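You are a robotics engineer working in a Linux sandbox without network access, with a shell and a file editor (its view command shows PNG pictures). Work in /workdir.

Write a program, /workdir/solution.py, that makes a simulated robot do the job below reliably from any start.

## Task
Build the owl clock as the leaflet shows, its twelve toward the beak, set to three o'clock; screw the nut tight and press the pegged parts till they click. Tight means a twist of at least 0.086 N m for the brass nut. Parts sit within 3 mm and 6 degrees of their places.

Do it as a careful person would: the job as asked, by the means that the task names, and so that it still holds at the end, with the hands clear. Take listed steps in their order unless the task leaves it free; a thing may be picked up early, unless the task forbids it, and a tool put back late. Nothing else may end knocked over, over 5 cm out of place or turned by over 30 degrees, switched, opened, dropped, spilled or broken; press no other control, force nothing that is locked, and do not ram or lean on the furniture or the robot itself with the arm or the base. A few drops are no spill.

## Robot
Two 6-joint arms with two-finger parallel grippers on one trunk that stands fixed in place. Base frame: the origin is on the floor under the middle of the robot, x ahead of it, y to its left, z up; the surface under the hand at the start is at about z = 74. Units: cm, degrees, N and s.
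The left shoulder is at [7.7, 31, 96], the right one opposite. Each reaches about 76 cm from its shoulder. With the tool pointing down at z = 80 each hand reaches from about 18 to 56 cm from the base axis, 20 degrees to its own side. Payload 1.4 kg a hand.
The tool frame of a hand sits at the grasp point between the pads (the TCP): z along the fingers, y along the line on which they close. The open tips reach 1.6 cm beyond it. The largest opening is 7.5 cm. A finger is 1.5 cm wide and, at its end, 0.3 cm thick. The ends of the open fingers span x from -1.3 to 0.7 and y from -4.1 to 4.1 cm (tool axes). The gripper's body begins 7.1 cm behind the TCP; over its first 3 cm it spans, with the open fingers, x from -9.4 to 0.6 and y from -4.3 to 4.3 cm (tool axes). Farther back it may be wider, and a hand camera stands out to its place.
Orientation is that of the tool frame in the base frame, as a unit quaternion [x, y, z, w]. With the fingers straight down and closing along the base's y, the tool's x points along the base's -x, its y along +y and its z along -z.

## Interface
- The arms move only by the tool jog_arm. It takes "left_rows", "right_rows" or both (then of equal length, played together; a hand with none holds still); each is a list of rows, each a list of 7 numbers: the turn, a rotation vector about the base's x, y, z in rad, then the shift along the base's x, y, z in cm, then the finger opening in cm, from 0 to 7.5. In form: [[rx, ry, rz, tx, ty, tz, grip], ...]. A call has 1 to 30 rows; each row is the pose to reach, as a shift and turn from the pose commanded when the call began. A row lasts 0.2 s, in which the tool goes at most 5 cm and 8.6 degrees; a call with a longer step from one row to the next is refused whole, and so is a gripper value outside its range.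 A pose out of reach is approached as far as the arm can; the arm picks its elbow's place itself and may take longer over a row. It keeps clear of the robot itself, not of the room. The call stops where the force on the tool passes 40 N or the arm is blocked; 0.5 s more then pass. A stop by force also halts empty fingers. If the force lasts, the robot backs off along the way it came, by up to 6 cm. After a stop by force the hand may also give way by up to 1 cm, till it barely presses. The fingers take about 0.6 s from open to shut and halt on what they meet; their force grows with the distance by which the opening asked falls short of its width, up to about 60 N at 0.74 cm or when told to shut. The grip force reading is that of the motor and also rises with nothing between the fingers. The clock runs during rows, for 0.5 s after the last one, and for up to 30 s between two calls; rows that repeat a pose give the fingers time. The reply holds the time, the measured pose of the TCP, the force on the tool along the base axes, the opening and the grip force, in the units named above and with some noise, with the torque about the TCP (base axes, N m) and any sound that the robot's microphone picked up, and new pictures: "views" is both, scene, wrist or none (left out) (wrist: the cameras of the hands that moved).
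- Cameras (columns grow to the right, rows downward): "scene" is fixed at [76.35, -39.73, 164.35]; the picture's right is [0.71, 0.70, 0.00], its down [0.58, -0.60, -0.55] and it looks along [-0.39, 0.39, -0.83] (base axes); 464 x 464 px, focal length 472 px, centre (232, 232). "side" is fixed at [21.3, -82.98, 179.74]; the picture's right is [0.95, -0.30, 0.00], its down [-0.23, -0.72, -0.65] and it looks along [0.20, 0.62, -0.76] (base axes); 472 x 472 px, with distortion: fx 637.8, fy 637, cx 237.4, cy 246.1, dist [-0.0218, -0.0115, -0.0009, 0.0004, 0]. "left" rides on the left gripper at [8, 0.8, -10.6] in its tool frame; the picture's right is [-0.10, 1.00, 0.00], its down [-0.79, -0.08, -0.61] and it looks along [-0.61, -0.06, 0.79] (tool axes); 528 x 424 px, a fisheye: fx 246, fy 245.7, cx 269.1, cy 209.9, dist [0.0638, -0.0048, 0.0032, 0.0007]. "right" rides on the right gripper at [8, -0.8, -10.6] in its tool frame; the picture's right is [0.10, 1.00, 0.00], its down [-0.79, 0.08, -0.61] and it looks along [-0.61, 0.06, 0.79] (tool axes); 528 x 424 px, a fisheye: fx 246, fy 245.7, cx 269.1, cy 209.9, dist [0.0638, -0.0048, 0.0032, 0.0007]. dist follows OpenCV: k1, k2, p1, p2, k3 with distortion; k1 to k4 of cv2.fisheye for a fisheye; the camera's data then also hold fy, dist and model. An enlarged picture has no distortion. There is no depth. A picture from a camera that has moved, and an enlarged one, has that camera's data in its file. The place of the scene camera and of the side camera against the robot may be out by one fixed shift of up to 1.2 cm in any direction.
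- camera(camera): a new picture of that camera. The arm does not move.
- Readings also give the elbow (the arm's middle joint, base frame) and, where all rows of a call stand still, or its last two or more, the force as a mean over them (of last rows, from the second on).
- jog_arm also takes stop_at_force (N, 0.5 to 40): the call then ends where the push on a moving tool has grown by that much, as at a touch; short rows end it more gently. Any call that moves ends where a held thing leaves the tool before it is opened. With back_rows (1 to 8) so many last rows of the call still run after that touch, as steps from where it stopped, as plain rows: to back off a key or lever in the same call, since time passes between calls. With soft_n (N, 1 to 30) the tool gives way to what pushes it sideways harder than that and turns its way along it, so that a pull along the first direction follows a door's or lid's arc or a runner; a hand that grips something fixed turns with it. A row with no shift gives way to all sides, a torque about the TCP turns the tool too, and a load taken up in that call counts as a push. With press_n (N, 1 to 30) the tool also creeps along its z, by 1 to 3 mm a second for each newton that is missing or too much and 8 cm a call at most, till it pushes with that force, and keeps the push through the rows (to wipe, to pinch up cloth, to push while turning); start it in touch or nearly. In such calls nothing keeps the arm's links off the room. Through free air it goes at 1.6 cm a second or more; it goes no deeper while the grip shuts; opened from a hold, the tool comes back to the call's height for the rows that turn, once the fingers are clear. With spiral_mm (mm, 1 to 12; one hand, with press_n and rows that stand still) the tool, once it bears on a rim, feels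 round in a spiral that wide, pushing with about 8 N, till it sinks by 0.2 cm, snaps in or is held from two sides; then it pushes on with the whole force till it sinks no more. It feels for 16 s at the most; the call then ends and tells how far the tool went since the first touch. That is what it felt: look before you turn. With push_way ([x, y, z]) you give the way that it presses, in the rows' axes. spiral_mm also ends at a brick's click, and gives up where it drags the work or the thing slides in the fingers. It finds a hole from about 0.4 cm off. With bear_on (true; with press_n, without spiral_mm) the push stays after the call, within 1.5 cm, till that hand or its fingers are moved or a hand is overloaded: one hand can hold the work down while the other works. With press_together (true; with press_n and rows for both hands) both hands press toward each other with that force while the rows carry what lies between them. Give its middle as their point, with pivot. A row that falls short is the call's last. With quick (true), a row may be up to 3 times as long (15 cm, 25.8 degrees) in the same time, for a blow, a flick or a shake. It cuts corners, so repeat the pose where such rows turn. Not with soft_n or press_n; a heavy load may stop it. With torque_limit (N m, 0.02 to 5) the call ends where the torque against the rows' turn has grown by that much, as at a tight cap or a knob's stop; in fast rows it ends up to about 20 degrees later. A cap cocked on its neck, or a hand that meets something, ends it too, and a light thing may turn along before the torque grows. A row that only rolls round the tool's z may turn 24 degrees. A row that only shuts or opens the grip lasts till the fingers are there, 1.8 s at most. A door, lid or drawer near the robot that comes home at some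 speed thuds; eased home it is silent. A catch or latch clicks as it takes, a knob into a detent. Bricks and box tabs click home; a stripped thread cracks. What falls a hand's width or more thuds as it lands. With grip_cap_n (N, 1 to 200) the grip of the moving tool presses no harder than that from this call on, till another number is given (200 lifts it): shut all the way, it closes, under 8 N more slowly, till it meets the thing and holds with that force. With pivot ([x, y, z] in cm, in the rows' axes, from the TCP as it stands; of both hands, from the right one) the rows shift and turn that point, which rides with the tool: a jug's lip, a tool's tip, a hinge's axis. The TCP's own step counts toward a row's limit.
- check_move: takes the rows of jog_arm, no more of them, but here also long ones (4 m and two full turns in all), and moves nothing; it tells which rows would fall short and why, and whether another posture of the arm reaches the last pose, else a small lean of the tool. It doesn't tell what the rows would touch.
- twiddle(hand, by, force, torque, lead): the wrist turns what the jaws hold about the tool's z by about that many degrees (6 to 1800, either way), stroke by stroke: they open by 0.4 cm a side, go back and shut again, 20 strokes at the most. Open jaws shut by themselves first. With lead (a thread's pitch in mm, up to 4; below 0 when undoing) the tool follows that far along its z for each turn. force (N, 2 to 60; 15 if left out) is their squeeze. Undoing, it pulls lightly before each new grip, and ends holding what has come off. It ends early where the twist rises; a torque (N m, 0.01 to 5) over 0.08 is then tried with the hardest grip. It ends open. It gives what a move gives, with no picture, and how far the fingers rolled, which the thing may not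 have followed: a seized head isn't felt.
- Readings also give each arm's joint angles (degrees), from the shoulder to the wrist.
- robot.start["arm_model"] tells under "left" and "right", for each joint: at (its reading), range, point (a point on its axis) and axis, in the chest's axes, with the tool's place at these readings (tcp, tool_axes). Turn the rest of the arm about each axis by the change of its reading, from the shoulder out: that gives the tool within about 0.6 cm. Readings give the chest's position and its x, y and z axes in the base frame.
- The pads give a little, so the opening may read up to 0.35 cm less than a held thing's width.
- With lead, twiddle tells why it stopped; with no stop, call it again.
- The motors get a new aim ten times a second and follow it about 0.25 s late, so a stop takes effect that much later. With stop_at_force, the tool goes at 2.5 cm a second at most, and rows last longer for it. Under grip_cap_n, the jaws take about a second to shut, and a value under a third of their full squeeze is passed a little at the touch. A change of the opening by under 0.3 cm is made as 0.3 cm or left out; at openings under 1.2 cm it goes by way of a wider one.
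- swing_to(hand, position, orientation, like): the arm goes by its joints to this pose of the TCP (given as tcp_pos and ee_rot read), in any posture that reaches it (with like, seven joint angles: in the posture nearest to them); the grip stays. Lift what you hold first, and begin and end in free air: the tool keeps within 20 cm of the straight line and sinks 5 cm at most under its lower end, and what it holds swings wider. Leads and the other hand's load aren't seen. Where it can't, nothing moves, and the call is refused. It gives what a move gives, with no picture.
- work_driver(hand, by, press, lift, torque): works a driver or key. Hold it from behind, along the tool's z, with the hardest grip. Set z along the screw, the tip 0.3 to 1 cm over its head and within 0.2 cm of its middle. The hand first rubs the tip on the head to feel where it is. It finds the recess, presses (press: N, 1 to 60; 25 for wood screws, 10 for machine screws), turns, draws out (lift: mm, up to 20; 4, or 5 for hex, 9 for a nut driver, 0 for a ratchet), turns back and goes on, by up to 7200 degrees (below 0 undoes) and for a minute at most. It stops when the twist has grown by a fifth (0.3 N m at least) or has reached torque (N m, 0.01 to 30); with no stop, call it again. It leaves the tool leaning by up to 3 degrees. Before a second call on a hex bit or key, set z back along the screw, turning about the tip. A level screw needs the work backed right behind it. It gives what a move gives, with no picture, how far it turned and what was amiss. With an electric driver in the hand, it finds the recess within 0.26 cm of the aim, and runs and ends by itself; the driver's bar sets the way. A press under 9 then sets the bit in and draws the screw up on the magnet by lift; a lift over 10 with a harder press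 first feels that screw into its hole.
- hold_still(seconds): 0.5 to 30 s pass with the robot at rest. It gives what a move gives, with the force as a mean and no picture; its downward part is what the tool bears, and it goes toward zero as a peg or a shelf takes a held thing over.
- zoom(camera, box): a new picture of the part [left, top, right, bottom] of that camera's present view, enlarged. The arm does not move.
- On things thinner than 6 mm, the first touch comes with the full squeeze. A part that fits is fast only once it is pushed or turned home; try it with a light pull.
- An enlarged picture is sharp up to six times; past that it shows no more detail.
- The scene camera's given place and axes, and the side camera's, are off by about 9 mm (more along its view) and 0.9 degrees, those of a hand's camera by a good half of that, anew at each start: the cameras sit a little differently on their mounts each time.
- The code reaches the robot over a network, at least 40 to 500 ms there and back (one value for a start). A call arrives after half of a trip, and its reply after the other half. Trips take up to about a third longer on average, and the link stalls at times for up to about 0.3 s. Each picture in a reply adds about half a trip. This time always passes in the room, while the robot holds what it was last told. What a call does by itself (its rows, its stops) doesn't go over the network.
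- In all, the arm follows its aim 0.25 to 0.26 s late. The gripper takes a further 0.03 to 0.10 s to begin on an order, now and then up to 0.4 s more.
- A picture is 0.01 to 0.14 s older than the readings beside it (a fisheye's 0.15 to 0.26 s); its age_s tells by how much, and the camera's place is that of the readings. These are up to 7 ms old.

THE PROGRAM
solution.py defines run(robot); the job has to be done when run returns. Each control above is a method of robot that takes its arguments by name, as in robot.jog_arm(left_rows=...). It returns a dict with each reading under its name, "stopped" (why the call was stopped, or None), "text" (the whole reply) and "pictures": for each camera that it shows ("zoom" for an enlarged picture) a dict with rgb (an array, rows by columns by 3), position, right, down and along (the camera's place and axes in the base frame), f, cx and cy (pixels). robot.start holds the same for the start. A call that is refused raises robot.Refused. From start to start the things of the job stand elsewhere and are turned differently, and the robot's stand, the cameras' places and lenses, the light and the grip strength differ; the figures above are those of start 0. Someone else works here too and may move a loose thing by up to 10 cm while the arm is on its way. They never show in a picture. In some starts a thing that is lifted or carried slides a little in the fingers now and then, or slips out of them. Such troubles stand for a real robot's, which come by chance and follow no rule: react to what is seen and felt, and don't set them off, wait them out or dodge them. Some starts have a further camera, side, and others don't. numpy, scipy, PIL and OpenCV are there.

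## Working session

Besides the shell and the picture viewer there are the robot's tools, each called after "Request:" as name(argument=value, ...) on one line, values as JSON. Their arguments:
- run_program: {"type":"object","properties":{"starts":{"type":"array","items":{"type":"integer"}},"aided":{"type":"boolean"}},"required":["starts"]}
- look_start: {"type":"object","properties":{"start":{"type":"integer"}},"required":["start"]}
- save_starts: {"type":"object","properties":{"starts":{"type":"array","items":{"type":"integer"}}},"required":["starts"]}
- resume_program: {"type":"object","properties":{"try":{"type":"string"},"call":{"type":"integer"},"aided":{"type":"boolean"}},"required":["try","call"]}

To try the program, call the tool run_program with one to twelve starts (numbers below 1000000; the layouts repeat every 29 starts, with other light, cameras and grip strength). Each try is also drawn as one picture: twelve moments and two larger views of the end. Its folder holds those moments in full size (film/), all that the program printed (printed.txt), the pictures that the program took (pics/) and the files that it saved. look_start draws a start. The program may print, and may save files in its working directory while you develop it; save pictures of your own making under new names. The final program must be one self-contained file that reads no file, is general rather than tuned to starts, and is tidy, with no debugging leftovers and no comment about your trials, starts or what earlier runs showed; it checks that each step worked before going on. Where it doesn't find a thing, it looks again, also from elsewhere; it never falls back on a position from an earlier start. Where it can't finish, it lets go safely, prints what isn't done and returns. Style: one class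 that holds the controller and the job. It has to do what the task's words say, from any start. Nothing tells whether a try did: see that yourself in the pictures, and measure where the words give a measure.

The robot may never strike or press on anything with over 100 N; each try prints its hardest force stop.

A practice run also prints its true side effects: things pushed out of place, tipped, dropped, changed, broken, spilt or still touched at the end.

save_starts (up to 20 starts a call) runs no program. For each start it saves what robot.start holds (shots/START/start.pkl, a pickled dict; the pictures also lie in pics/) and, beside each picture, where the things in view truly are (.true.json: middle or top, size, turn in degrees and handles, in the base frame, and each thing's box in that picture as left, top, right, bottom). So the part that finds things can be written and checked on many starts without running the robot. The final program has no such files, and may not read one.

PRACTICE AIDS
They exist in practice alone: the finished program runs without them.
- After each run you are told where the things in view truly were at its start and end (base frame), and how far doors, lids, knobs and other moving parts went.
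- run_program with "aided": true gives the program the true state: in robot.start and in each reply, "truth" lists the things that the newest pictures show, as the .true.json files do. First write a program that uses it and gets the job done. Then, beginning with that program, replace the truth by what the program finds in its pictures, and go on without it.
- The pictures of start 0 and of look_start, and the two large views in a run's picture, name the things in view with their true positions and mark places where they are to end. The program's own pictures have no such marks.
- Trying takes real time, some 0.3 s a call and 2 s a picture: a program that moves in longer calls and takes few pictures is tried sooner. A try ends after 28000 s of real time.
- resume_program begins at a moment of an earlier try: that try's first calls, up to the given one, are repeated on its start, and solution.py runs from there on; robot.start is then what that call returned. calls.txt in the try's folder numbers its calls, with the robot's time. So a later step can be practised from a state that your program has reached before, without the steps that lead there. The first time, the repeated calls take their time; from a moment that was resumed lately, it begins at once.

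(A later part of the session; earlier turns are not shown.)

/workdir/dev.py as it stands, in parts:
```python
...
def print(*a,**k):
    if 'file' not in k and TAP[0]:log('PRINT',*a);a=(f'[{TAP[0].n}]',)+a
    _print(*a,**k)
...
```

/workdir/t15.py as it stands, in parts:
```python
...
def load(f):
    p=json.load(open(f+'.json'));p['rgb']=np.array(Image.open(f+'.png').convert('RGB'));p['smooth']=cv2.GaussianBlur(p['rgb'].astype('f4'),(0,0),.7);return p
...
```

```bash
cd /workdir && cat src/h_job.py dev.py devdrop.py devsol.py build.py
```

```text
    # -------------------------------------------------------------- the job

    def bring(self, job):
        """Makes the next move with a part for a step. Returns whether it has come onto its peg."""
        self.seek(job.kind, self.lost_at)
        plan = min((self.plan(job, part) for part in self.named(job.kind) if not part.done), key=lambda plan: plan.cost)
        log('plan', job.kind, plan.arm.hand, plan.grasp.lean / DEG, plan.cost, six(self.place(plan.part))[[0, 1, 5]],
            plan.spot is not None and six(plan.spot)[[0, 1, 5]])
        if not np.isfinite(plan.cost):
            if any(np.isfinite(self.placing_costs(arm, job, plan.part)[0]).any() for arm in self.arms):
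                self.drag(plan.part)
            else:
                self.shift_board()
            return False
        job.tried.append((plan.arm, plan.grasp))
        self.pick(plan.arm, plan.part, plan.grasp)
        if plan.spot is not None:
            self.lay_down(plan.arm, plan.spot)
            return False
        self.clicked = False
        self.thread_on(plan.arm, job, plan.turn)
        job.part = plan.part
        self.slide_down(plan.arm, job)
        if job.clicks and not self.clicked:
            self.set_grip(plan.arm, 0, grip_cap_n=FIRM_GRIP)
            self.press_home(plan.arm, (5, 9, 13, 17, 21, 25)[:4 if job.kind in POINTERS else 6])
        if not (self.clicked or self.is_on_peg(plan.arm, job)):
            job.part = None
            raise InterruptedError(f'the {job.kind} has not gone onto its peg')
        if job.kind != 'nut':
            self.let_go(plan.arm, self.board)
            self.rise(plan.arm, 3)
        return True

    def find_on_seat(self, job):
        """Checks a step's part from where the hand is, and if need be from other sides."""
        arm = self.working
        for turn in (None, -40, 40):
            if turn:
                arm.grip = 7.5
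                self.go_to_view(arm, self.viewpoint(arm, self.goal_of(job)[:3, 3], 3, 85, turn * DEG))
            seat = self.check_seat(arm, job)
            if seat:
                return seat
        return None

    def true_up(self, job):
        """Takes a part that is still loose on its peg and turns it till it points the right way."""
        costs = [self.placing_costs(arm, job, job.part)[0] for arm in self.arms]
        index, best = np.unravel_index(np.argmin(costs), np.shape(costs))
        arm = self.arms[index]
        self.take(arm, job.part, GRASPS[job.kind][best])
        for _ in range(4):
            turn = wrap(yaw_of(self.goal_of(job)) - yaw_of(self.place(job.part)))
            log('true up', turn / DEG, rel(self, job.kind))
            if abs(turn) < DEG:
                break
            self.turn_held(arm, turn, 0, .5)
            self.measure_held(arm)
        self.relax(arm)
        self.let_go(arm, self.board)
        self.rise(arm, 3)

    def make_fast(self, job):
        """Sees to it that a part on its peg has clicked home, sits low and points the right way."""
        if job.kind == 'face':
            self.named('movement')[0].model = SHAFT_ABOVE_FACE
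        if job.kind == 'nut':
            return self.screw_nut(job)
        for attempt in range(6):
            seat, loose = self.find_on_seat(job), job.clicks and not self.clicked
            if not seat and not (loose and attempt == 0 and job.kind in POINTERS):
                self.lose(job.part, 'is not on its peg')
            if seat and (loose or not job.clicks) and abs(seat.turn) > (2 + .6 * attempt) * DEG:
                self.true_up(job)
            elif loose or seat.height > .25 and job.kind in TOPS:
                self.press_from_above(job)
            elif seat.height < .25:
                if abs(seat.turn) > 6 * DEG:
                    self.flaws.append(f'the {job.kind} has clicked home {abs(seat.turn) / DEG:.0f} degrees askew')
                return
        raise RuntimeError(f'the {job.kind} does not go home')

    def tick_off(self, job):
        """Marks a step as done. A clock hand is from now on taken to be centred on the shaft."""
        part = job.part
        part.done, part.z = True, job.place[2, 3]
        if job.kind in POINTERS:
            seat = flat(*self.goal_of(job)[:3, 3], yaw_of(self.place(part)))
            self.put(part, seat, self.named('movement')[0], .008)
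            self.spread[part.slots[2:4], part.slots[2:4]] += [(2 * DEG) ** 2, .04 ** 2]

    def install(self, job):
        """Does one step of the leaflet, and goes on after setbacks."""
        for _ in range(14):
            with going_on():
                self.empty_hand()
                if job.part or self.bring(job):
                    self.make_fast(job)
                    return self.tick_off(job)
        raise RuntimeError(f'the {job.kind} cannot be put in its place')

    def prepare_board(self):
        for _ in range(4):
            with going_on():
                return self.shift_board()

    def withdraw(self):
        """Lets go of what is held, and takes the hand away from the work."""
        for _ in range(3):
            with contextlib.suppress(InterruptedError, RuntimeError, self.robot.Refused):
                self.empty_hand()
                return self.park(self.working)

    def build(self):
        try:
            self.survey()
            self.prepare_board()
            for job in self.steps:
                self.install(job)
            print(', but '.join(['The owl clock is built', *self.flaws]) + '.')
        except (InterruptedError, RuntimeError, self.robot.Refused) as reason:
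            left = [job.kind for job in self.steps if not (job.part and job.part.done)]
            print(f'Giving up: {reason}. Not done: {", ".join(left)}.')
        self.withdraw()


def run(robot):
    OwlClockBuilder(robot).build()
"""development wrapper: concatenates src/*.py, logs calls and fits"""
import re,glob,os,pickle,sys,time
import numpy as np
from PIL import Image
np.set_printoptions(precision=3,suppress=True,linewidth=170)
def source(): return ''.join(open(f).read() for f in sorted(glob.glob('/workdir/src/*.py')))
import linecache
_s=source();linecache.cache['owl']=(len(_s),None,_s.splitlines(True),'owl')
exec(compile(_s,'owl','exec'),globals())
NAMES={'owl wing':'wing','owl foot':'foot','owl beak':'beak','eye disc':'eye','owl pupil':'pupil','clock movement':'movement','clock face':'face','brass nut':'nut','centre cap':'cap','hour hand':'hour','minute hand':'minute','owl board':'board'}
MID=dict(wing=-.8,foot=-.35,beak=-.5,movement=.7,hour=1.38,minute=2.17,board=3.95)
def truepose(t):
    k=NAMES[t['name']];return flat(t['centre'][0],t['centre'][1],t['foot_top_z'][0],(t['yaw']-(90 if k=='hour' else 0))*DEG)@flat(0,-MID.get(k,0))
def six(T): return np.r_[T[:3,3],turn_of(T)/DEG].round(2)
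def drawfit(picture,fit,crop=True,size=400):
    im=picture['rgb'].copy();u=project(picture,apply(fit.pose,fit.edges.points));k=1.
    if crop and len(u):
        c=(u.max(0)+u.min(0))/2;s=max(40,np.ptp(u,axis=0).max()/2*1.25+10);k=size/(2*s)
        im=cv2.warpAffine(im,np.array([[k,0,-(c[0]-s)*k+(k-1)/2],[0,k,-(c[1]-s)*k+(k-1)/2]]),(size,size),flags=cv2.INTER_CUBIC);u=(u-c+s)*k
    for p,g in zip(u,fit.good):cv2.circle(im,(int(p[0]),int(p[1])),1,(0,255,0) if g else (255,0,255),-1)
    return im
class Tap:
    """counts calls; keeps last truth"""
    def __init__(s,r):s._r=r;s.start=r.start;s.Refused=r.Refused;s.n=0;s.truth=r.start.get('truth');s.log=[];s.drop=None
    def __getattr__(s,name):
        def f(**k):
            if name=='jog_arm' and s.drop:
                s.drop[0]-=1
                if s.drop[0]==0:
                    rows=k.get('left_rows') or k['right_rows'];i=int(s.drop[1]*(len(rows)-1));rows+=[list(rows[-1]) for _ in range(min(30-len(rows),max(0,i+8-len(rows))))]
                    for row in rows[i:i+4]:row[6]=min(7.5,s.drop[2]+1.5)
                    log('DROP at row',i,'of',len(rows));s.drop=None
            r=getattr(s._r,name)(**k);s.n+=1
            if r.get('truth'):s.truth=r['truth']
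            odd=[l for l in r.get('text','').splitlines() if not re.match(r'(time_s|(left|right)_[a-z_ ]+|stops so far|chest \w+):|(left|right) joints allow',l)]
            if name in('zoom','camera'):odd=[l for l in odd if 'heard' in l]
            if odd or r.get('stopped'):log('   ',name,r.get('stopped'),'|',' / '.join(odd)[:400])
            s.log.append((name,k,{a:b for a,b in r.items() if a!='pictures'}))
            return r
        return f
    def __getstate__(s):return {}
    def __setstate__(s,d):pass
SCORES=[];FITS=[None];SAVE=[True];TAP=[None]
_fit=fit_edges
def fit_edges(picture,model,*a,**k):
    f=_fit(picture,model,*a,**k);FITS[0]=f;SCORES.append((round(float(f.score),2),int(f.count)))
    if SAVE[0] and TAP[0]:
        kind=next((n for n,m in MODELS.items() if m is model),'shaft' if model is SHAFT_ABOVE_FACE else next((n+'_seat' for n,m in MODELS.items() if m[0] is model[0]),'fingers'));os.makedirs('fits',exist_ok=True)
        Image.fromarray(drawfit(picture,f)).save(f'fits/{TAP[0].n:04d}_{kind}.jpg',quality=88)
        if f.score<.6:pickle.dump(({x:y for x,y in picture.items() if x!='smooth'},kind,a,k),open(f'fits/{TAP[0].n:04d}_{kind}.pkl','wb'))
    return f
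def tap(robot):TAP[0]=Tap(robot);return TAP[0]
def checkpoint(job,name):
    d={k:v for k,v in vars(job).items() if k not in('robot','reply')};pickle.dump((d,job.robot.start,job.robot.n),open(name+'.pkl','wb'));log('CHECKPOINT',name)
def restore(cls,robot,path):
    d,start,n=pickle.load(open(path,'rb'));job=cls.__new__(cls);vars(job).update(d);job.robot=tap(robot);job.reply=robot.start;job.robot.start=start;job.robot.n=n
    for t in job.things:t.model=SHAFT_ABOVE_FACE if t.kind=='movement' and job.named('face')[0].done else MODELS[t.kind]
    return job
def log(*a):
    with open('log.txt','a') as f:print(f'[{TAP[0].n if TAP[0] else 0}]',*[np.round(x,2) if isinstance(x,(np.ndarray,float,np.floating)) else x for x in a],file=f if TAP[0] else None)
def rel(j,kind):
    "true pose of the named things in the true board frame"
    T=[t for t in j.robot.truth or [] if t['name']=='owl board']
    if not T:return None
    B=inverse(truepose(T[0]));return [(six(B@truepose(t))[[0,1,2,5]].tolist(),t['tilt']) for t in j.robot.truth if NAMES.get(t['name'])==kind and np.linalg.norm((B@truepose(t))[:2,3])<13]
def force(j,arm):return np.array(j.reply.get(arm.hand+'_mean force') or j.reply[arm.hand+'_contact_force'])
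UNITS=np.array([1,1,1,DEG,DEG,DEG])
def note(*a):
    with open('notes.txt','a') as f:print(f'[{TAP[0].n if TAP[0] else 0}]',*[np.round(x,2) if isinstance(x,(np.ndarray,float,np.floating)) else x for x in a],file=f)

_print=print
def print(*a,**k):
    if 'file' not in k and TAP[0]:log('PRINT',*a);a=(f'[{TAP[0].n}]',)+a
    _print(*a,**k)
def instrument(j):
    "checkpoints and comparisons with the truth"
    C=OwlClockBuilder;install,survey=C.install,C.survey
    def s(j):
        survey(j);T=j.robot.start.get('truth')
        if T:
            out=[]
            for t in j.things:
                P=min((truepose(x) for x in T if NAMES.get(x['name'])==t.kind),key=lambda P:np.linalg.norm((P-j.place(t))[:2,3]),default=None)
                if P is not None:out.append(f"{t.kind}:{np.linalg.norm((P-j.place(t))[:2,3]):.1f}/{0 if t.kind in ROUND else wrap(yaw_of(P)-yaw_of(j.place(t)))/DEG:.0f}")
            log('SURVEY',*out)
        checkpoint(j,'survey')
    def i(j,job):
        n=next(k for k,x in enumerate(j.steps) if x is job)
        if job.part and job.part.done:return
        install(j,job);log('DONE',n,job.kind,rel(j,job.kind));checkpoint(j,f'step{n}')
    C.install,C.survey=i,s
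def truths(j,kind):
    j.robot.camera(camera='scene');return [(t['centre'],t['yaw'],t['tilt']) for t in j.robot.truth or [] if NAMES.get(t['name'])==kind]
def dropping(j,seed,which=range(15)):
    "lets each part fall once on its way to its peg; goes on with the next step where one is given up"
    C=OwlClockBuilder;thread_on,install,seek=C.thread_on,C.install,C.seek;rng=np.random.default_rng(seed);todo=set(which)
    def t(j,arm,job,turn):
        n=next(k for k,x in enumerate(j.steps) if x is job)
        if n in todo:todo.discard(n);j.robot.drop=[1 if rng.random()<.75 else 2,rng.uniform(.2,1),arm.holds.width]
        thread_on(j,arm,job,turn)
    def s(j,kind,near=None):
        if near is not None and j.missing(kind):log('TRUTH',kind,truths(j,kind),'near',near)
        seek(j,kind,near)
    def i(j,job):
        try:install(j,job)
        except RuntimeError as e:
            print('GAVE UP',job.kind,e,truths(j,job.kind))
            if job.top>6 or job.kind=='movement':raise
    C.thread_on,C.install,C.seek=t,i,s
def final(j):
    if j.robot.start.get('truth'):
        j.robot.camera(camera='scene');print('END',{k:[x[0][2:] for x in rel(j,k) or []] for k in LOOKS})
import sys
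sys.path.insert(0,'/workdir')
from dev import *
def run(robot):
    j=OwlClockBuilder(tap(robot));instrument(j);dropping(j,int(abs(robot.start['truth'][0]['centre'][0])*1000));j.build();final(j)
import sys
sys.path.insert(0,'/workdir')
from dev import *
def run(robot):
    j=OwlClockBuilder(tap(robot));instrument(j);j.build();final(j)
"""build.py: src/*.py -> final.py without log()/note() statements; reports unused and unknown names, long lines"""
import ast,glob,builtins,symtable,re
s=''.join(open(f).read() for f in sorted(glob.glob('/workdir/src/*.py')));L=s.splitlines(True);drop=set()
for n in ast.walk(ast.parse(s)):
    if isinstance(n,ast.Expr) and isinstance(n.value,ast.Call) and isinstance(n.value.func,ast.Name) and n.value.func.id in('log','note'):
        drop|=set(range(n.lineno-1,n.end_lineno))
s=''.join(l for i,l in enumerate(L) if i not in drop).rstrip('\n')+'\n'
open('/workdir/final.py','w').write(s);T=ast.parse(s)
ns={};exec(compile(s,'final','exec'),ns)
loads={n.id for n in ast.walk(T) if isinstance(n,ast.Name) and isinstance(n.ctx,ast.Load)};attrs={n.attr for n in ast.walk(T) if isinstance(n,ast.Attribute) and isinstance(n.ctx,ast.Load)}
print('unused globals',[k for k in ns if k not in loads and k not in('__builtins__','__doc__','run')])
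def walk(t):
    for y in t.get_symbols():
        if y.is_global() and y.is_referenced() and y.get_name() not in ns and not hasattr(builtins,y.get_name()) and t.get_name()!='top':print('UNKNOWN',t.get_name(),y.get_name())
    for c in t.get_children():walk(c)
walk(symtable.symtable(s,'final','exec'))
C=ns['OwlClockBuilder']
for f in ast.walk(T):
    if isinstance(f,ast.FunctionDef):
        if f.name in vars(C) and f.name not in attrs and f.name!='__init__':print('unused method',f.name)
        ld={n.id for n in ast.walk(f) if isinstance(n,ast.Name) and isinstance(n.ctx,ast.Load)}
        st={n.id for n in ast.walk(f) if isinstance(n,ast.Name) and isinstance(n.ctx,ast.Store)}|{a.arg for a in f.args.args}
        if st-ld-{'_'}:print('unused in',f.name,st-ld-{'_'})
own={n.attr for n in ast.walk(T) if isinstance(n,ast.Attribute) and isinstance(n.value,ast.Name) and n.value.id=='self' and isinstance(n.ctx,ast.Store)}
for n in ast.walk(T):
    if isinstance(n,ast.Attribute) and isinstance(n.value,ast.Name) and n.value.id=='self' and n.attr not in own and not hasattr(C,n.attr):print('NO ATTRIBUTE',n.attr,n.lineno)
print('lines',s.count('\n'),'long',[(i+1,len(l)) for i,l in enumerate(s.splitlines()) if len(l)>120])
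```

```bash
cd /workdir && ls runs | tail -12; for s in 30 42 43 35; do echo == $s; grep -E "DROP|TRUTH|GAVE|DONE" runs/032_start$s/log.txt | cut -c1-230; done
```

```text
030_start0
030_start11
030_start5
030_start8
031_start30
031_start31
031_start35
031_start39
032_start30
032_start35
032_start42
032_start43
== 30
[88] DROP at row 10 of 21
[90] TRUTH wing [([39.3, -15.0, 74.4], 170.0, 0), ([51.6, -12.5, 74.4], -75.0, 0)] near [49.99  3.07 78.36]
[115] TRUTH wing [([39.6, -17.9, 74.4], -139.0, 0), ([51.6, -12.5, 74.4], -75.0, 0)] near [ 35.89 -12.03  74.  ]
[153] DONE 0 wing [([8.83, 0.71, 1.2, 0.0], 0)]
[179] DROP at row 11 of 19
[181] TRUTH wing [([50.3, 2.9, 75.7], -84.0, 0), ([48.0, 19.1, 76.2], -82.0, 19)] near [47.95 20.76 77.16]
[200] TRUTH wing [([50.3, 2.9, 75.7], -84.0, 0), ([45.4, 18.3, 75.7], -108.0, 0)] near [45.45 17.4  74.  ]
[204] PRINT GAVE UP wing the wing is out of reach [([50.3, 2.9, 75.7], -84.0, 0), ([45.4, 18.3, 75.7], -108.0, 0)]
[214] DROP at row 1 of 9
[216] TRUTH foot [([43.0, 7.2, 76.2], -107.0, 24), ([57.3, -6.5, 74.5], -89.0, 0)] near [40.68  7.23 77.23]
[280] DONE 2 foot [([3.31, -8.12, 1.2, 1.0], 0)]
[310] DROP at row 6 of 16
[312] TRUTH foot [([41.4, 7.4, 75.7], -83.0, 0), ([42.5, 1.5, 75.2], -135.0, 26)] near [39.95 14.14 77.75]
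[344] DONE 3 foot [([3.31, -8.12, 1.2, 1.0], 0), ([-3.42, -8.11, 1.2, 0.0], 0)]
[376] DROP at row 11 of 19
[378] TRUTH beak [([57.2, 12.4, 75.9], -85.0, 0)] near [56.69 12.39 76.53]
[414] DONE 4 beak [([0.01, 8.27, 1.2, -1.0], 0)]
[424] DROP at row 3 of 15
[426] TRUTH eye [([66.6, -9.4, 74.4], 117.0, 0), ([50.1, -6.5, 74.4], -84.0, 0)] near [60.29  9.13 78.91]
[497] DONE 5 eye [([3.61, 11.51, 1.2, 133.0], 0)]
[527] DROP at row 3 of 14
[529] TRUTH eye [([49.3, -5.3, 74.4], 127.0, 0), ([61.3, 9.2, 75.7], 49.0, 0)] near [59.72 16.45 79.07]
[556] DONE 6 eye [([-3.63, 11.47, 1.2, -107.0], 0), ([3.61, 11.51, 1.2, 133.0], 0)]
[567] DROP at row 12 of 24
[569] TRUTH pupil [([47.8, -17.6, 74.7], 21.0, 0), ([32.2, -17.5, 75.3], 37.0, 1)] near [60.39  9.12 78.95]
[1027] PRINT GAVE UP pupil the pupil cannot be put in its place [([47.8, -17.6, 74.7], 21.0, 0), ([60.9, 9.3, 77.6], -27.0, 178)]
[1043] DROP at row 9 of 20
[1045] TRUTH pupil [([47.8, -17.6, 74.7], 21.0, 0), ([48.1, -3.8, 74.7], -32.0, 180)] near [59.5  16.35 78.82]
[1225] PRINT GAVE UP pupil the pupil cannot be put in its place [([47.8, -17.6, 74.7], 21.0, 0), ([29.3, -14.6, 83.7], -40.0, 175)]
[1352] PRINT GAVE UP movement the movement cannot be put in its place [([41.2, 49.8, 76.6], 17.0, 0)]
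== 42
[89] DROP at row 11 of 26
[91] TRUTH wing [([55.8, -7.0, 74.4], -105.0, 0), ([43.0, -6.4, 74.4], -8.0, 0)] near [43.73  9.07 78.41]
[141] DONE 0 wing [([8.79, 0.8, 1.2, 1.0], 0)]
[168] DROP at row 10 of 18
[170] TRUTH wing [([42.0, 3.8, 74.4], -77.0, 0), ([42.7, 8.9, 75.7], -78.0, 0)] near [44.28 10.7  77.47]
[175] PRINT GAVE UP wing the wing is out of reach [([42.0, 3.8, 74.4], -77.0, 0), ([42.7, 8.9, 75.7], -78.0, 0)]
[187] DROP at row 7 of 15
[189] TRUTH foot [([46.1, -31.8, 74.5], -126.0, 0), ([32.1, 11.0, 75.4], -107.0, 29)] near [34.38 12.31 77.99]
[205] TRUTH foot [([46.1, -31.8, 74.5], -126.0, 0), ([30.3, 11.8, 74.5], -57.0, 0)] near [33.5  12.16 78.17]
[245] DONE 2 foot [([3.5, -8.1, 1.2, 0.0], 0), ([3.46, -11.3, 0.0, 22.0], 0)]
[255] DROP at row 8 of 16
[257] TRUTH foot [([33.4, 12.5, 75.7], -79.0, 0), ([32.1, 19.1, 75.8], -77.0, 0)] near [32.45 19.32 77.85]
[310] DONE 3 foot [([3.5, -8.1, 1.2, 0.0], 0), ([-3.33, -8.09, 1.2, 1.0], 0)]
[324] DROP at row 10 of 18
[326] TRUTH beak [([48.7, 19.1, 75.9], -78.0, 0)] near [49.55 18.98 76.75]
[394] DONE 4 beak [([0.04, 8.31, 1.2, 0.0], 0)]
[428] DROP at row 9 of 17
[430] TRUTH eye [([55.9, -15.3, 74.4], -98.0, 0), ([50.9, 10.1, 75.7], 155.0, 0)] near [53.02 16.14 78.16]
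[504] DONE 5 eye [([3.53, 11.62, 1.2, -158.0], 0), ([9.19, 8.28, 1.2, -126.0], 0)]
[505] PRINT GAVE UP eye the eye is out of reach [([53.1, 16.3, 75.7], 123.0, 0), ([50.9, 10.1, 75.7], 155.0, 0)]
[563] DROP at row 7 of 15
[565] TRUTH pupil [([47.3, 6.3, 74.7], -14.0, 169), ([55.4, 0.1, 74.7], 37.0, 0)] near [52.92 16.25 78.15]
[611] DONE 7 pupil [([12.24, 4.02, -0.2, 65.0], 169), ([3.51, 11.52, 2.1, -23.0], 0)]
[612] PRINT GAVE UP pupil the pupil is out of reach [([47.3, 6.3, 74.7], -14.0, 169), ([53.0, 16.3, 76.8], -102.0, 0)]
[640] DROP at row 20 of 28
[642] TRUTH movement [([43.8, 23.2, 78.2], -59.0, 7)] near [40.95 17.41 77.55]
[653] TRUTH movement [([43.8, 23.2, 78.2], -59.0, 7)] near [43.37 22.49 75.69]
[664] TRUTH movement [([43.8, 23.2, 78.2], -59.0, 7)] near [43.37 22.49 75.65]
[677] TRUTH movement [([43.8, 23.2, 78.2], -59.0, 7)] near [43.4  22.49 75.64]
[708] DONE 9 movement [([0.08, -0.02, 1.2, 0.0], 0)]
[736] DROP at row 9 of 23
[738] TRUTH face [([51.8, 35.1, 74.7], -24.0, 0)] near [41.   17.53 81.91]
[769] DONE 10 face [([0.04, -0.03, 2.8, 3.0], 0)]
[779] DROP at row 10 of 20
[781] TRUTH nut [([36.7, 26.9, 75.6], -127.0, 0)] near [41.2  17.42 82.36]
[933] DONE 11 nut [([-0.03, -0.03, 3.2, 69.0], 0)]
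[943] DROP at row 28 of 30
[946] TRUTH hour [([43.3, 22.5, 78.6], -45.0, 0)] near [41.75 17.49 82.16]
[1003] PRINT GAVE UP hour no hour is to be seen [([43.3, 22.5, 78.6], -45.0, 0)]
== 43
[81] TRUTH wing [([29.0, -42.3, 74.4], 29.0, 0), ([58.1, -12.7, 74.4], -177.0, 0)] near [ 34.56 -36.38  74.  ]
[117] DROP at row 10 of 18
[119] TRUTH wing [([35.4, 2.8, 75.7], -125.0, 0), ([58.1, -12.7, 74.4], -177.0, 0)] near [36.22  1.13 76.98]
[176] DONE 0 wing [([8.7, 0.65, 1.2, 0.0], 0)]
[208] DROP at row 6 of 30
[211] TRUTH wing [([34.9, 1.3, 75.7], -90.0, 0), ([44.0, 2.2, 75.7], 133.0, 0)] near [35.82 18.64 77.74]
[248] DONE 1 wing [([8.8, 0.65, 1.2, 0.0], 0), ([-8.8, 0.75, 1.2, 0.0], 0)]
[262] DROP at row 8 of 16
[264] TRUTH foot [([24.8, -11.1, 74.5], 108.0, 0), ([27.7, 8.1, 76.8], -91.0, 90)] near [27.95  6.86 77.04]
[322] PRINT GAVE UP foot no foot is to be seen [([24.8, -11.1, 74.5], 108.0, 0), ([27.7, 8.4, 76.6], -91.0, 90)]
[323] TRUTH foot [([24.8, -11.1, 74.5], 108.0, 0), ([27.7, 8.4, 76.6], -91.0, 90)] near [27.95  6.86 77.04]
[382] PRINT GAVE UP foot no foot is to be seen [([24.8, -11.1, 74.5], 108.0, 0), ([27.7, 8.4, 76.6], -91.0, 90)]
[391] DROP at row 22 of 30
[393] TRUTH beak [([45.0, 9.9, 76.6], -98.0, 90)] near [43.85  9.93 78.68]
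[405] PRINT GAVE UP beak the beak is out of reach [([45.0, 9.9, 76.6], -98.0, 90)]
[415] DROP at row 6 of 20
[417] TRUTH eye [([40.9, -11.0, 74.4], 150.0, 0), ([45.0, -12.5, 75.0], 150.0, 12)] near [46.8   6.08 79.37]
[489] DONE 5 eye [([3.7, 11.45, 1.2, -45.0], 0)]
[492] TRUTH eye [([46.4, 6.4, 75.7], -135.0, 0), ([45.7, -12.8, 74.4], 148.0, 0)] near [ 44.85 -12.78  74.59]
[524] DROP at row 11 of 27
[526] TRUTH eye [([46.4, 6.4, 75.7], -135.0, 0), ([39.8, 4.0, 76.2], 78.0, 13)] near [46.61 13.31 78.5 ]
[577] DONE 6 eye [([3.7, 11.55, 1.2, -42.0], 0), ([-3.6, 11.45, 1.2, 73.0], 0)]
[590] DROP at row 12 of 20
[592] TRUTH pupil [([49.6, 8.2, 75.9], -53.0, 170), ([58.8, -23.9, 74.7], 15.0, 0)] near [46.88  6.15 79.18]
[743] PRINT GAVE UP pupil the pupil cannot be put in its place [([25.4, -19.8, 75.8], -54.0, 178), ([58.8, -23.9, 74.7], 15.0, 0)]
[803] PRINT GAVE UP pupil the pupil cannot be put in its place [([25.2, -19.4, 75.5], -54.0, 179), ([58.8, -23.9, 74.7], 15.0, 0)]
[864] PRINT GAVE UP movement the movement cannot be put in its place [([30.7, 35.9, 76.6], 113.0, 0)]
== 35
[90] DROP at row 8 of 16
[92] TRUTH wing [([43.4, -2.7, 75.7], -88.0, 0), ([66.2, -23.2, 74.4], -180.0, 0)] near [44.08 -0.28 77.35]
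```

```bash
cd /workdir && for d in runs/02[5-9]_* runs/03[01]_*; do f=$d/log.txt; [ -f $f ] || f=$d/printed.txt; echo "== $d $(wc -l < $d/calls.txt)"; grep -E "left the fingers|slid in|SLID|not where it was|elsewhere|gone from" $f | cut -c1-170 | head -12; done
```

```text
== runs/025_start1 933
[762] PRINT Trying again: the nut has left the fingers.
== runs/025_start2 1038
[154] PRINT Trying again: the wing has gone from under the hand.
== runs/025_start3 621
[79] PRINT Trying again: the wing is not where it was.
[578] PRINT Trying again: the movement has left the fingers.
== runs/025_start6 1028
[258] PRINT Trying again: the beak is not where it was.
[812] PRINT Trying again: the nut has left the fingers.
[898] PRINT Trying again: the hour is not where it was.
[930] PRINT Trying again: the hour is not where it was.
[949] PRINT Trying again: the hour is not where it was.
[968] PRINT Trying again: the hour is not where it was.
[973] PRINT Trying again: the hour is not where it was.
[978] PRINT Trying again: the hour is not where it was.
[983] PRINT Trying again: the hour is not where it was.
[988] PRINT Trying again: the hour is not where it was.
[993] PRINT Trying again: the hour is not where it was.
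[1011] PRINT Trying again: the hour is not where it was.
== runs/026_start2 257
== runs/026_start6 257
== runs/027_start3 739
[113] PRINT Trying again: the wing has gone from under the hand.
== runs/027_start4 544
[167] SLID wing [ 0.38 -0.01 -0.01 -0.44  0.61 -0.17] 0.75
[480] SLID movement [-0.02 -0.   -0.35  0.17  0.49 -0.28] 0.8
== runs/027_start7 871
[148] PRINT Trying again: the wing is not where it was.
== runs/027_start9 345
== runs/028_start11 804
[327] PRINT Trying again: the eye has slid in the fingers.
[639] PRINT Trying again: the pupil is not where it was laid down.
[743] PRINT Trying again: the pupil has gone from under the hand.
[785] PRINT Trying again: the pupil is not where it was.
[802] PRINT Trying again: the pupil lies a little elsewhere.
== runs/028_start12 734
[153] SLID wing [ 0.42 -0.01 -0.21 -0.04  0.69  0.04] 0.26 0.77
== runs/028_start4 974
[149] SLID wing [ 0.3  -0.03  0.08 -1.53 -1.04  1.47] 0.19 0.74
[250] PRINT Trying again: the foot is not where it was.
== runs/028_start9 942
[172] SLID wing [ 0.48 -0.01 -0.06 -0.31  0.55 -0.14] 0.0 0.9
[339] PRINT Trying again: the eye has gone from under the hand.
[606] SLID movement [-0.11 -0.   -0.64 -0.14 -1.91  0.9 ] 0.3 0.81
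[636] SLID face [ 0.18 -0.03 -0.33 -0.69  0.12 -4.25] 0.0 0.91
== runs/029_start11 56
== runs/030_start0 784
[84] PRINT Setback: the wing has gone from under the hand.
== runs/030_start11 871
[317] PRINT Setback: the eye has slid in the fingers.
[527] SLID face [-0.02 -0.06  0.06 -3.08 -0.22  0.33] 0.42 0.96
[529] SLID face [ 0.02  0.03 -0.1   1.75  0.08 -0.26] 0.0 0.98
[566] PRINT Setback: the nut has left the fingers.
== runs/030_start5 868
[140] PRINT Setback: the wing has left the fingers.
[165] PRINT Setback: the wing lies a little elsewhere.
[256] PRINT Setback: the foot lies a little elsewhere.
[294] PRINT Setback: the beak lies a little elsewhere.
[345] PRINT Setback: the eye lies a little elsewhere.
[391] PRINT Setback: the eye lies a little elsewhere.
[425] PRINT Setback: the pupil lies a little elsewhere.
[568] PRINT Setback: the face has left the fingers.
== runs/030_start8 929
[375] PRINT Setback: the pupil is not where it was.
== runs/031_start30 562
Setback: the wing is not where it was.
Setback: the eye has gone from under the hand.
Setback: the eye has gone from under the hand.
Setback: the eye is not where it was.
Setback: the eye has gone from under the hand.
Setback: the eye has gone from under the hand.
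Setback: the eye is not where it was.
Setback: the eye is not where it was.
Setback: the eye is not where it was.
Setback: the eye is not where it was.
Setback: the eye is not where it was.
Setback: the eye has gone from under the hand.
== runs/031_start31 832
Setback: the wing is not where it was.
Setback: the nut has slid in the fingers.
== runs/031_start35 1392
Setback: the movement lies a little elsewhere.
Setback: the cap has slid in the fingers.
Setback: the cap has slid in the fingers.
== runs/031_start39 894
```

```bash
cd /workdir && cat lg.py; python lg.py 032_start30 560 640 | cut -c1-220
```

```text
import sys,re
d,a,b=sys.argv[1],int(sys.argv[2]),int(sys.argv[3]);pat=sys.argv[4] if len(sys.argv)>4 else '.'
last=None
for l in open(f'runs/{d}/log.txt'):
    m=re.match(r'\[(\d+)\]',l)
    if m and a<=int(m[1])<=b and re.search(pat,l):
        s=re.sub(r'; the commanded pose.*','',re.sub(r' +',' ',l.strip())).replace('[ ','[').replace('hand out of reach, approached as far as the arm can','OOR')
        s=re.sub(r'\[\(\[.*','',s) if ' seat ' not in s else re.sub(r'\[\(\[.*\), \(','(',s)
        key=re.sub(r'[\d.-]+','',s)
        if key!=last or 'jog_arm' not in s:print(s[:170])
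        last=key
[563] gripping at [-0.15 0.17 0.02 -0.41 -0.18 0.13]
[564] gap 2.29 2.39
[567] lifted [0.13 0.23 0.08 0.11 -0.05 -0.21] [0.12 0.22 0.07 -0.14 0.02 -0.21] [(0.85, 53)]
[567] DROP at row 12 of 24
[568] PRINT Setback: the pupil has left the fingers.
[569] TRUTH pupil 
[572] blob [50.6 -2.57] 8.2 True pupil 0.93 True [50.5 -2.6 74.41 -0.07 -0.19 0. ]
[572] plan pupil left 32.0 7.29 [50.65 -2.89 0. ] False
[580] gripping at [0.19 -0.05 0.1 -0.04 0.16 0.07]
[581] gap 2.29 2.39
[584] lifted [0. -0.18 0.23 -0.11 -0.17 -0.07] [0.01 -0.13 0.26 1.45 0.33 -0.07] [(0.17, 6)]
[587] PRINT Setback: the pupil has slid in the fingers.
[594] plan pupil left 32.0 7.29 [30.18 -18.41 0.07] False
[596] surprise pupil 32.47 0.83 68 [-0.23 0.48 0.32 0.61 -0.28 0.08]
[600] gripping at [0.13 0. -0.08 -0.18 -0.27 0.27]
[601] gap 2.29 2.39
[604] lifted [-0.08 -0.24 0.26 0.11 -0.19 0.1 ] [-0.08 -0.21 0.26 1.31 -0.45 0.1 ] [(0.03, 2)]
[615] dip pupil 0 3 [-0.07 0.05] 0 -0.04
[622] dip pupil 1 2 [0.04 -0.1 ] 0 -0.05
[629] dip pupil 2 2 [0.11 0.09] 0 -0.03
[635] dip pupil 3 1 [-0.15 0.03] 0 -0.03
[640] dip pupil 4 0 [0.04 -0.05] 0 -0.06
```

```bash
cd /workdir && python lg.py 032_start42 428 565 | cut -c1-200 | head -70; echo; python lg.py 032_start43 690 712 | cut -c1-250; echo; python lg.py 032_start30 1118 1140 | cut -c1-250
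```

```text
[428] lifted [-0.05 -0.04 0.01 -0.01 -0.12 0.1 ] [-0.11 -0.07 0.02 -0.99 1.48 0.09] [(0.57, 66)]
[428] DROP at row 9 of 17
[429] PRINT Setback: the eye has left the fingers.
[430] TRUTH eye 
[433] blob [51.83 9.23] 23.3 True eye 0.94 True [50.99 10.09 75.25 -0.56 -0.58 0. ]
[433] plan eye right 16.0 3.6 [55.91 -15.46 -0. ] [42. -4. 0.]
[447] PRINT Setback: the hand does not settle where it should.
[447] plan eye right 16.0 3.6 [55.9 -15.46 -0. ] [42. -4. 0.]
[460] PRINT Setback: the hand does not settle where it should.
[460] plan eye right 16.0 3.6 [55.91 -15.45 -0. ] [42. -4. 0.]
[467] gripping at [-0.07 -0.13 0.15 0.1 -0.41 0.02]
[468] gap 4.88 5.2
[471] lifted [-0.11 -0.12 0.14 -0.33 0.29 0.01] [-0.07 -0.08 0.15 0.83 -0.78 0.01] [(0.5, 64)]
[478] plan eye left 8.0 0.09 [42.16 -4.34 -0.07] False
[484] gripping at [-0.02 0.02 0.13 -0.22 -0.17 -0.07]
[485] gap 5.08 5.2
[488] lifted [-0.05 -0.05 0.12 -0.16 0.16 -0.17] [-0.03 -0.03 0.12 0.85 -0.31 -0.17] [(0.56, 68)]
[497] dip eye 0 2 [-0.02 -0. ] 0 0.64
[498] slid [-0.11 -0.1 -0.01]
[500] on peg? eye (0.81, 188) 0.09 1.65 1.05
[504] seat eye 1.0 [-0.13 0.07 0.08 -0.02 0.03 0. ] 0.05 ([9.19, 8.28, 1.2, -126.0], 0)]
[504] DONE 5 eye 
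[504] CHECKPOINT step5
[504] plan eye left 0.0 inf [51.22 9.91 0. ] False
[505] PRINT GAVE UP eye the eye is out of reach 
[505] plan pupil right 0.0 3.43 [49.33 -25.36 -0. ] [36. -10. 0.]
[519] PRINT Setback: the hand does not settle where it should.
[519] plan pupil right 0.0 3.43 [49.36 -25.36 -0. ] [36. -10. 0.]
[532] PRINT Setback: the hand does not settle where it should.
[532] plan pupil right 0.0 3.43 [49.35 -25.35 -0. ] [36. -10. 0.]
[540] gripping at [-0.09 -0.05 0.19 -0.04 -0.25 -0.11]
[541] gap 2.29 2.39
[544] lifted [-0.07 -0.07 0.14 -0.23 0.2 -0.13] [-0.07 -0.07 0.14 -0.64 0.73 -0.13] [(1.0, 50)]
[551] plan pupil left 8.0 0.11 [35.9 -10.5 0.13] False
[559] gripping at [-0.02 0.06 0.01 -0.26 0.07 0.12]
[560] gap 2.26 2.39
[563] lifted [0.03 0.02 0.08 0.11 0.06 0.11] [0.03 0.02 0.07 0.21 -0.02 0.11] [(1.0, 49)]
[563] DROP at row 7 of 15
[564] PRINT Setback: the pupil has left the fingers.
[565] TRUTH pupil 

[690] lifted [0.03 0.06 0.35 0. 0.69 0.17] [0.02 0.04 0.38 -0.07 0.74 0.17] [(1.0, 47)]
[693] PRINT Setback: the pupil has slid in the fingers.
[696] jog_arm None | left OOR: row 9 (row 9: the arm would meet the robot's body; short by 1.1 cm and 1.0 degrees)
[696] PRINT Setback: the arm has no room to work.
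[698] jog_arm None | left OOR: row 4 (row 4: the arm would meet the robot's body; short by 0.6 cm and 0.0 degrees)
[706] PRINT Setback: the arm has no room to work.
[710] jog_arm None | left OOR: row 10 (row 10: the arm would meet the robot's body; short by 1.1 cm and 1.0 degrees)
[710] PRINT Setback: the arm has no room to work.

[1120] jog_arm None | left OOR: row 6 (row 6: the arm would meet the robot's body; short by 0.5 cm and 0.0 degrees)
[1125] PRINT Setback: the arm does not get to where it is needed.
[1126] jog_arm None | left OOR: row 4 (row 4: the arm would meet the robot's body; short by 0.4 cm and 1.0 degrees)
[1134] PRINT Setback: the arm does not get to where it is needed.
[1135] jog_arm None | left OOR: row 4 (row 4: the arm would meet the robot's body; short by 0.6 cm and 1.0 degrees)
```

```bash
cd /workdir && awk -F'[][]' '$2>=435 && $2<=462' runs/032_start42/notes.txt | cut -c1-160 | head -40; grep -E "^\[(69[0-9]|70[0-9])\]" runs/032_start43/log.txt | grep jog_arm | head -3 | cut -c1-500;  grep -E "^\[(112[0-9])\]" runs/032_start30/log.txt | grep jog_arm | head -2 | cut -c1-500
```

```text
[437] approach [ 0.18 -0.66  1.55 -0.89 -0.22  0.25] [0.14 0.3 ]
[439] approach [ 0.17 -1.01  1.88 -0.49 -0.1   0.24] [0.43 0.34]
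[440] approach [ 0.   -0.94  1.97 -0.44 -0.11 -0.06] [0.52 0.19]
[441] approach [ 0.08 -1.15  2.45 -0.66 -0.    0.14] [0.59 0.27]
[442] approach [ 0.02 -0.74  1.35  0.04 -0.12 -0.06] [0.48 0.19]
[443] approach [ 0.05 -0.99  2.25 -0.43  0.    0.04] [0.62 0.23]
[444] approach [-0.03 -0.62  1.45 -0.07  0.1   0.04] [0.5 0.1]
[445] approach [-0.   -1.    1.77 -0.01 -0.01  0.04] [0.62 0.19]
[446] approach [-0.03 -1.2   2.45 -0.53 -0.   -0.06] [0.67 0.17]
[447] approach [-0.06 -0.69  1.46  0.18  0.01 -0.16] [0.6  0.11]
[450] approach [ 0.12 -0.33  1.    0.7  -0.04  0.09] [0.6  0.32]
[452] approach [ 0.1  -0.63  1.37  0.1   0.16  0.19] [0.51 0.22]
[453] approach [-0.02 -0.78  1.57 -0.07  0.16 -0.12] [0.56 0.08]
[454] approach [-0.04 -0.44  1.01  0.25 -0.03 -0.12] [0.47 0.1 ]
[455] approach [-0.01 -0.85  1.81 -0.34  0.06 -0.01] [0.52 0.13]
[456] approach [ 0.01 -0.8   1.71 -0.17  0.15 -0.01] [0.55 0.13]
[457] approach [-0.01 -0.6   1.37 -0.02 -0.14 -0.12] [0.48 0.16]
[458] approach [ 0.01 -1.22  2.01 -0.36  0.05 -0.01] [0.58 0.17]
[459] approach [ 0.03 -0.62  1.    0.33  0.05  0.09] [0.48 0.16]
[460] approach [ 0.01 -0.48  1.27  0.07 -0.15 -0.01] [0.47 0.19]
[696]     jog_arm None | left hand out of reach, approached as far as the arm can: row 9 (row 9: the arm would meet the robot's body; short by 1.1 cm and 1.0 degrees)
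[698]     jog_arm None | left hand out of reach, approached as far as the arm can: row 4 (row 4: the arm would meet the robot's body; short by 0.6 cm and 0.0 degrees)
[701]     jog_arm None | left hand out of reach, approached as far as the arm can: row 8 (row 8: the arm would meet the robot's body; short by 0.5 cm and 0.0 degrees)
[1120]     jog_arm None | left hand out of reach, approached as far as the arm can: row 6 (row 6: the arm would meet the robot's body; short by 0.5 cm and 0.0 degrees)
[1123]     jog_arm None | left hand out of reach, approached as far as the arm can: row 4 (row 4: the arm would meet the robot's body; short by 0.7 cm and 1.0 degrees)
```

```bash
cd /workdir && ls runs/032_start42 | head -30; grep -c . runs/032_start42/notes.txt; grep -E "plan " runs/032_start42/log.txt | cut -c1-90 | head -30; awk -F'[][]' '($2>=70 && $2<=90) || ($2>=175 && $2<=200) || ($2>=462 && $2<=468)|| ($2>=505 && $2<=541)' runs/032_start42/notes.txt | grep -v look | cut -c1-160 | head -70
```

```text
calls.txt
film
film.png
fits
log.txt
notes.txt
pics
printed.txt
solution.py
step0.pkl
step10.pkl
step11.pkl
step2.pkl
step3.pkl
step4.pkl
step5.pkl
step7.pkl
step9.pkl
survey.pkl
218
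[77] plan wing right 16.0 3.13 [ 39.51 -12.89  43.46] False
[94] plan wing right 0.0 3.16 [43.22 -5.67 -8.12] [ 40.  -6. -80.]
[110] plan wing left 8.0 0.13 [ 40.13  -6.03 -80.1 ] False
[141] plan wing right 24.0 4.1 [  56.82   -7.31 -104.76] [ 40.  -6. -80.]
[158] plan wing left 8.0 0.09 [ 39.96  -5.96 -79.89] False
[174] plan wing left 0.0 inf [ 43.07   3.84 -77.03] False
[175] plan foot right 8.0 0.77 [ 30.17  -6.53 125.89] False
[192] plan foot left 8.0 1.09 [  32.65   11.13 -103.07] False
[209] plan foot right 16.0 1.21 [  46.43  -32.05 -126.61] False
[245] plan foot left 8.0 2.59 [ 30.82  11.92 -57.37] False
[260] plan foot left 0.0 1.25 [ 32.71  19.19 -77.26] False
[281] plan foot left 8.0 0.09 [ 31.08  -5.62 -21.26] False
[310] plan beak left 8.0 1.59 [ 43.98  -0.56 -53.63] False
[333] plan beak left 8.0 3.09 [ 49.4   19.04 -78.09] False
[394] plan eye right 0.0 3.31 [ 36.23 -23.01   0.  ] [ 36. -10.   0.]
[417] plan eye left 8.0 0.09 [ 36.08 -10.1    0.05] False
[433] plan eye right 16.0 3.6 [ 55.91 -15.46  -0.  ] [42. -4.  0.]
[447] plan eye right 16.0 3.6 [ 55.9  -15.46  -0.  ] [42. -4.  0.]
[460] plan eye right 16.0 3.6 [ 55.91 -15.45  -0.  ] [42. -4.  0.]
[478] plan eye left 8.0 0.09 [42.16 -4.34 -0.07] False
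[504] plan eye left 0.0 inf [51.22  9.91  0.  ] False
[505] plan pupil right 0.0 3.43 [ 49.33 -25.36  -0.  ] [ 36. -10.   0.]
[519] plan pupil right 0.0 3.43 [ 49.36 -25.36  -0.  ] [ 36. -10.   0.]
[532] plan pupil right 0.0 3.43 [ 49.35 -25.35  -0.  ] [ 36. -10.   0.]
[551] plan pupil left 8.0 0.11 [ 35.9  -10.5    0.13] False
[568] plan pupil left 32.0 4.12 [55.53  0.06  0.  ] [44. -2.  0.]
[584] plan pupil left 8.0 0.09 [44.2  -2.08 -0.15] False
[611] plan pupil left 0.0 inf [47.45  6.28  0.45] False
[612] plan movement left 24.0 4.76 [48.54 63.63 57.75] [46. 52. 40.]
[630] plan movement left 8.0 0.09 [45.96 52.   39.88] False
[82] approach [-0.09 -0.06 -0.3  -0.25  0.1   0.07] [-0.21 -0.19]
[84] approach [-0.14  0.13 -0.39  0.14 -0.09 -0.04] [-0.1  -0.12]
[85] down [ 0.09  0.12 -0.03]
[179] approach [-0.81 -0.9   0.34  0.09  0.21 -0.19] [ 0.52 -0.26]
[181] approach [-0.08 -0.47  0.28  0.06  0.06  0.04] [0.18 0.07]
[182] down [-0.33 -0.09 -0.07]
[196] approach [ 0.07 -0.34 -0.03  0.18  0.31  0.12] [ 0.02 -0.07]
[199] down [-0.07 -0.    0.07]
[463] approach [-0.04 -0.62  0.98  0.69 -0.17 -0.01] [0.62 0.19]
[465] approach [-0.02 -0.12  0.46  0.52 -0.13  0.08] [0.35 0.13]
[466] approach [-0.02  0.16 -0.14  0.64 -0.03 -0.02] [0.2  0.04]
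[467] down [-0.17  0.01  0.12]
[509] approach [ 0.46 -1.09  2.41 -1.38  0.38  0.48] [0.37 0.3 ]
[511] approach [ 0.14 -0.74  1.56 -0.57  0.15  0.13] [0.39 0.12]
[512] approach [ 0.12 -0.99  1.96 -0.64  0.02  0.24] [0.53 0.15]
[513] approach [-0.02 -0.59  1.19  0.1   0.04  0.04] [0.55 0.03]
[514] approach [ 0.05 -0.96  1.98 -0.43  0.15  0.03] [0.64 0.06]
[515] approach [ 0.14 -0.93  1.65 -0.28  0.01  0.14] [0.56 0.17]
[516] approach [ 0.08 -0.91  1.76 -0.18  0.03 -0.07] [0.65 0.11]
[517] approach [ 0.02 -0.84  1.47 -0.15  0.02  0.04] [0.55 0.07]
[518] approach [ 0.13 -0.7   1.56  0.02  0.11  0.14] [0.66 0.14]
[519] approach [ 0.17 -0.89  1.7  -0.04  0.04  0.14] [0.68 0.2 ]
[522] approach [-0.01 -0.48  1.25  0.3  -0.07 -0.19] [0.64 0.08]
[524] approach [ 0.03 -0.71  1.48 -0.04 -0.   -0.2 ] [0.61 0.09]
[525] approach [ 0.07 -0.56  1.16  0.17  0.12 -0.01] [0.56 0.09]
[526] approach [-0.01 -0.51  0.85  0.53  0.05 -0.11] [0.6  0.05]
[527] approach [-0.06 -0.95  1.5  -0.3  -0.07  0.09] [0.5  0.04]
[528] approach [-0.12 -0.87  1.21 -0.18  0.01 -0.  ] [ 0.44 -0.04]
[529] approach [ 0.07 -0.41  1.05  0.13  0.02  0.19] [0.49 0.12]
[530] approach [ 0.06 -1.01  1.94 -0.19  0.12  0.29] [0.72 0.12]
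[531] approach [ 0.05 -0.74  1.51 -0.    0.12  0.09] [0.63 0.09]
[532] approach [-0.12 -1.07  1.9  -0.09 -0.09 -0.  ] [0.76 0.03]
[535] approach [-0.16 -0.47  0.69  1.02 -0.42 -0.05] [0.73 0.12]
[537] approach [-0.14 -0.53  0.84  0.48  0.05 -0.05] [ 0.58 -0.03]
[538] approach [-0.04 -0.22  0.31  0.55 -0.04  0.05] [0.37 0.05]
[539] approach [-0.05 -0.11  0.05  0.38 -0.24 -0.05] [0.19 0.06]
[540] down [-0.1  -0.03  0.19]
```

```bash
cd /workdir && sed -n '436,442p' runs/032_start42/calls.txt | cut -c1-700
```

```text
436 793.5 s zoom
437 796.7 s jog_arm
438 796.8 s zoom
439 800.3 s jog_arm
440 803.5 s jog_arm
441 806.7 s jog_arm
442 809.9 s jog_arm
```

```bash
cd /workdir && awk -F'[][]' '($2>=209 && $2<=235) || ($2>=394 && $2<=417)' runs/032_start42/notes.txt | grep -v look | cut -c1-160 | head -30; cat > t16.py <<'E'
from dev import *
import sys,glob
for d in sys.argv[1:]:
  for f in ['survey']+[f'step{k}' for k in range(15)]:
    try:D,_,n=pickle.load(open(f'runs/{d}/{f}.pkl','rb'))
    except FileNotFoundError:continue
    print(f,n,*[((a.friction[(WAYS<0).astype(int),np.arange(6)]-WAYS*FRICTION)/DEG).round(1) for a in D['arms']],[a.anchored for a in D['arms']])
E
python t16.py 032_start42; grep -E "jog_arm|swing" runs/032_start42/log.txt | grep -v "heard" | cut -c1-200 | head -20
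```

```text
[213] approach [ 0.2  -0.84  0.88  1.41  0.61  1.1 ] [ 0.94 -0.05]
[215] approach [-0.16 -0.49  0.37  1.11  0.04  0.36] [ 0.61 -0.14]
[216] approach [ 0.04 -0.61  0.62  0.51  0.09  0.47] [ 0.49 -0.01]
[217] approach [-0.3  -0.66  0.22  0.63 -0.15  0.06] [ 0.35 -0.18]
[218] approach [ 0.07 -0.71  0.41  0.35  0.12  0.26] [0.34 0.  ]
[219] approach [ 0.03 -0.27 -0.42  0.71  0.04  0.26] [0.06 0.01]
[220] down [-0.   -0.06  0.1 ]
[227] mark board (0.9, 91) [-0.02 -0.01  0.    0.04  0.08  0.2 ] [41.27 17.44 -1.38  0.    0.    0.  ] [ 0. -0.  0.]
[228] approach [-0.47  1.73 -3.11  1.26  0.24 -0.33] [ 0.02 -0.84]
[230] mark board (0.79, 44) [ 0.01 -0.    0.01  0.01  0.01 -0.12] [41.27 17.44 -1.38  0.    0.    0.  ] [0. 0. 0.]
[231] approach [-0.2   1.26 -2.57  0.84  0.07 -0.24] [-0.19 -0.66]
[232] approach [-0.28  1.07 -2.34  0.96 -0.14 -0.14] [-0.12 -0.55]
[233] approach [-0.11  0.71 -2.27  1.16  0.07 -0.14] [-0.13 -0.41]
[234] approach [-0.16  0.27 -1.14  0.36  0.05 -0.04] [-0.04 -0.33]
[235] approach [-0.08  0.27 -1.05  0.25  0.06 -0.04] [-0.09 -0.3 ]
[399] approach [ 0.28 -2.03  1.95 -0.98  0.49  0.16] [0.62 0.15]
[401] approach [ 0.18 -1.6   1.52 -0.49  0.3   0.29] [0.6  0.16]
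[402] approach [ 0.05 -1.32  1.23 -0.42  0.11  0.08] [0.48 0.1 ]
[403] approach [ 0.18 -1.23  1.13 -0.42  0.19  0.09] [0.42 0.14]
[404] approach [ 0.05 -1.06  1.04 -0.39  0.11  0.08] [0.39 0.08]
[405] approach [-0.14 -0.62  0.6  -0.27  0.01 -0.11] [ 0.22 -0.04]
[406] down [-0.09  0.07  0.17]
[413] approach [-0.18 -0.5   0.79 -0.88  0.1  -0.33] [ 0.09 -0.14]
survey 77 [0. 0. 0. 0. 0. 0.] [0. 0. 0. 0. 0. 0.] [True, True]
step0 141 [-0.2  0.2 -0.6 -0.1  0.   0.1] [-0.2  0.1 -0.4 -0.  -0.1  0.2] [True, True]
step2 245 [-0.1 -0.1 -0.2 -0.3  0.2  0.2] [-1.2  0.  -0.7  1.3  0.6  0.5] [True, True]
step3 310 [-0.1 -0.3 -0.3 -0.4 -0.   0.2] [-1.2  0.  -0.7  1.3  0.6  0.5] [True, True]
step4 394 [-0.1  0.1 -0.2 -0.3  0.1  0.2] [-1.2  0.  -0.7  1.3  0.6  0.5] [True, True]
step5 504 [-0.1  0.1 -0.2 -0.5  0.1  0.1] [-1.  -1.2  0.9  0.3  0.8  0.6] [True, True]
step7 611 [-0.   0.1  0.1 -0.5  0.2  0.2] [-1.  -1.3  0.8  0.7  1.   0.6] [True, True]
step9 708 [-0.3 -0.  -0.4 -0.2 -0.1 -0. ] [-1.  -1.3  0.8  0.7  1.   0.6] [True, True]
step10 769 [-0.2  0.1 -0.4 -0.3 -0.   0. ] [-1.  -1.3  0.8  0.7  1.   0.6] [True, True]
step11 933 [-0.3 -0.  -0.5 -0.2 -0.1 -0.1] [-1.  -1.3  0.8  0.7  1.   0.6] [True, True]
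[169]     jog_arm stopped in row 7 (left hand): the held thing left the tool; the commanded pose is now the measured one | stopped in row 7 (left hand): the held thing left the tool; the commanded pos
[204]     jog_arm stopped in row 7 (left hand): the held thing left the tool; the commanded pose is now the measured one | stopped in row 7 (left hand): the held thing left the tool; the commanded pos
```

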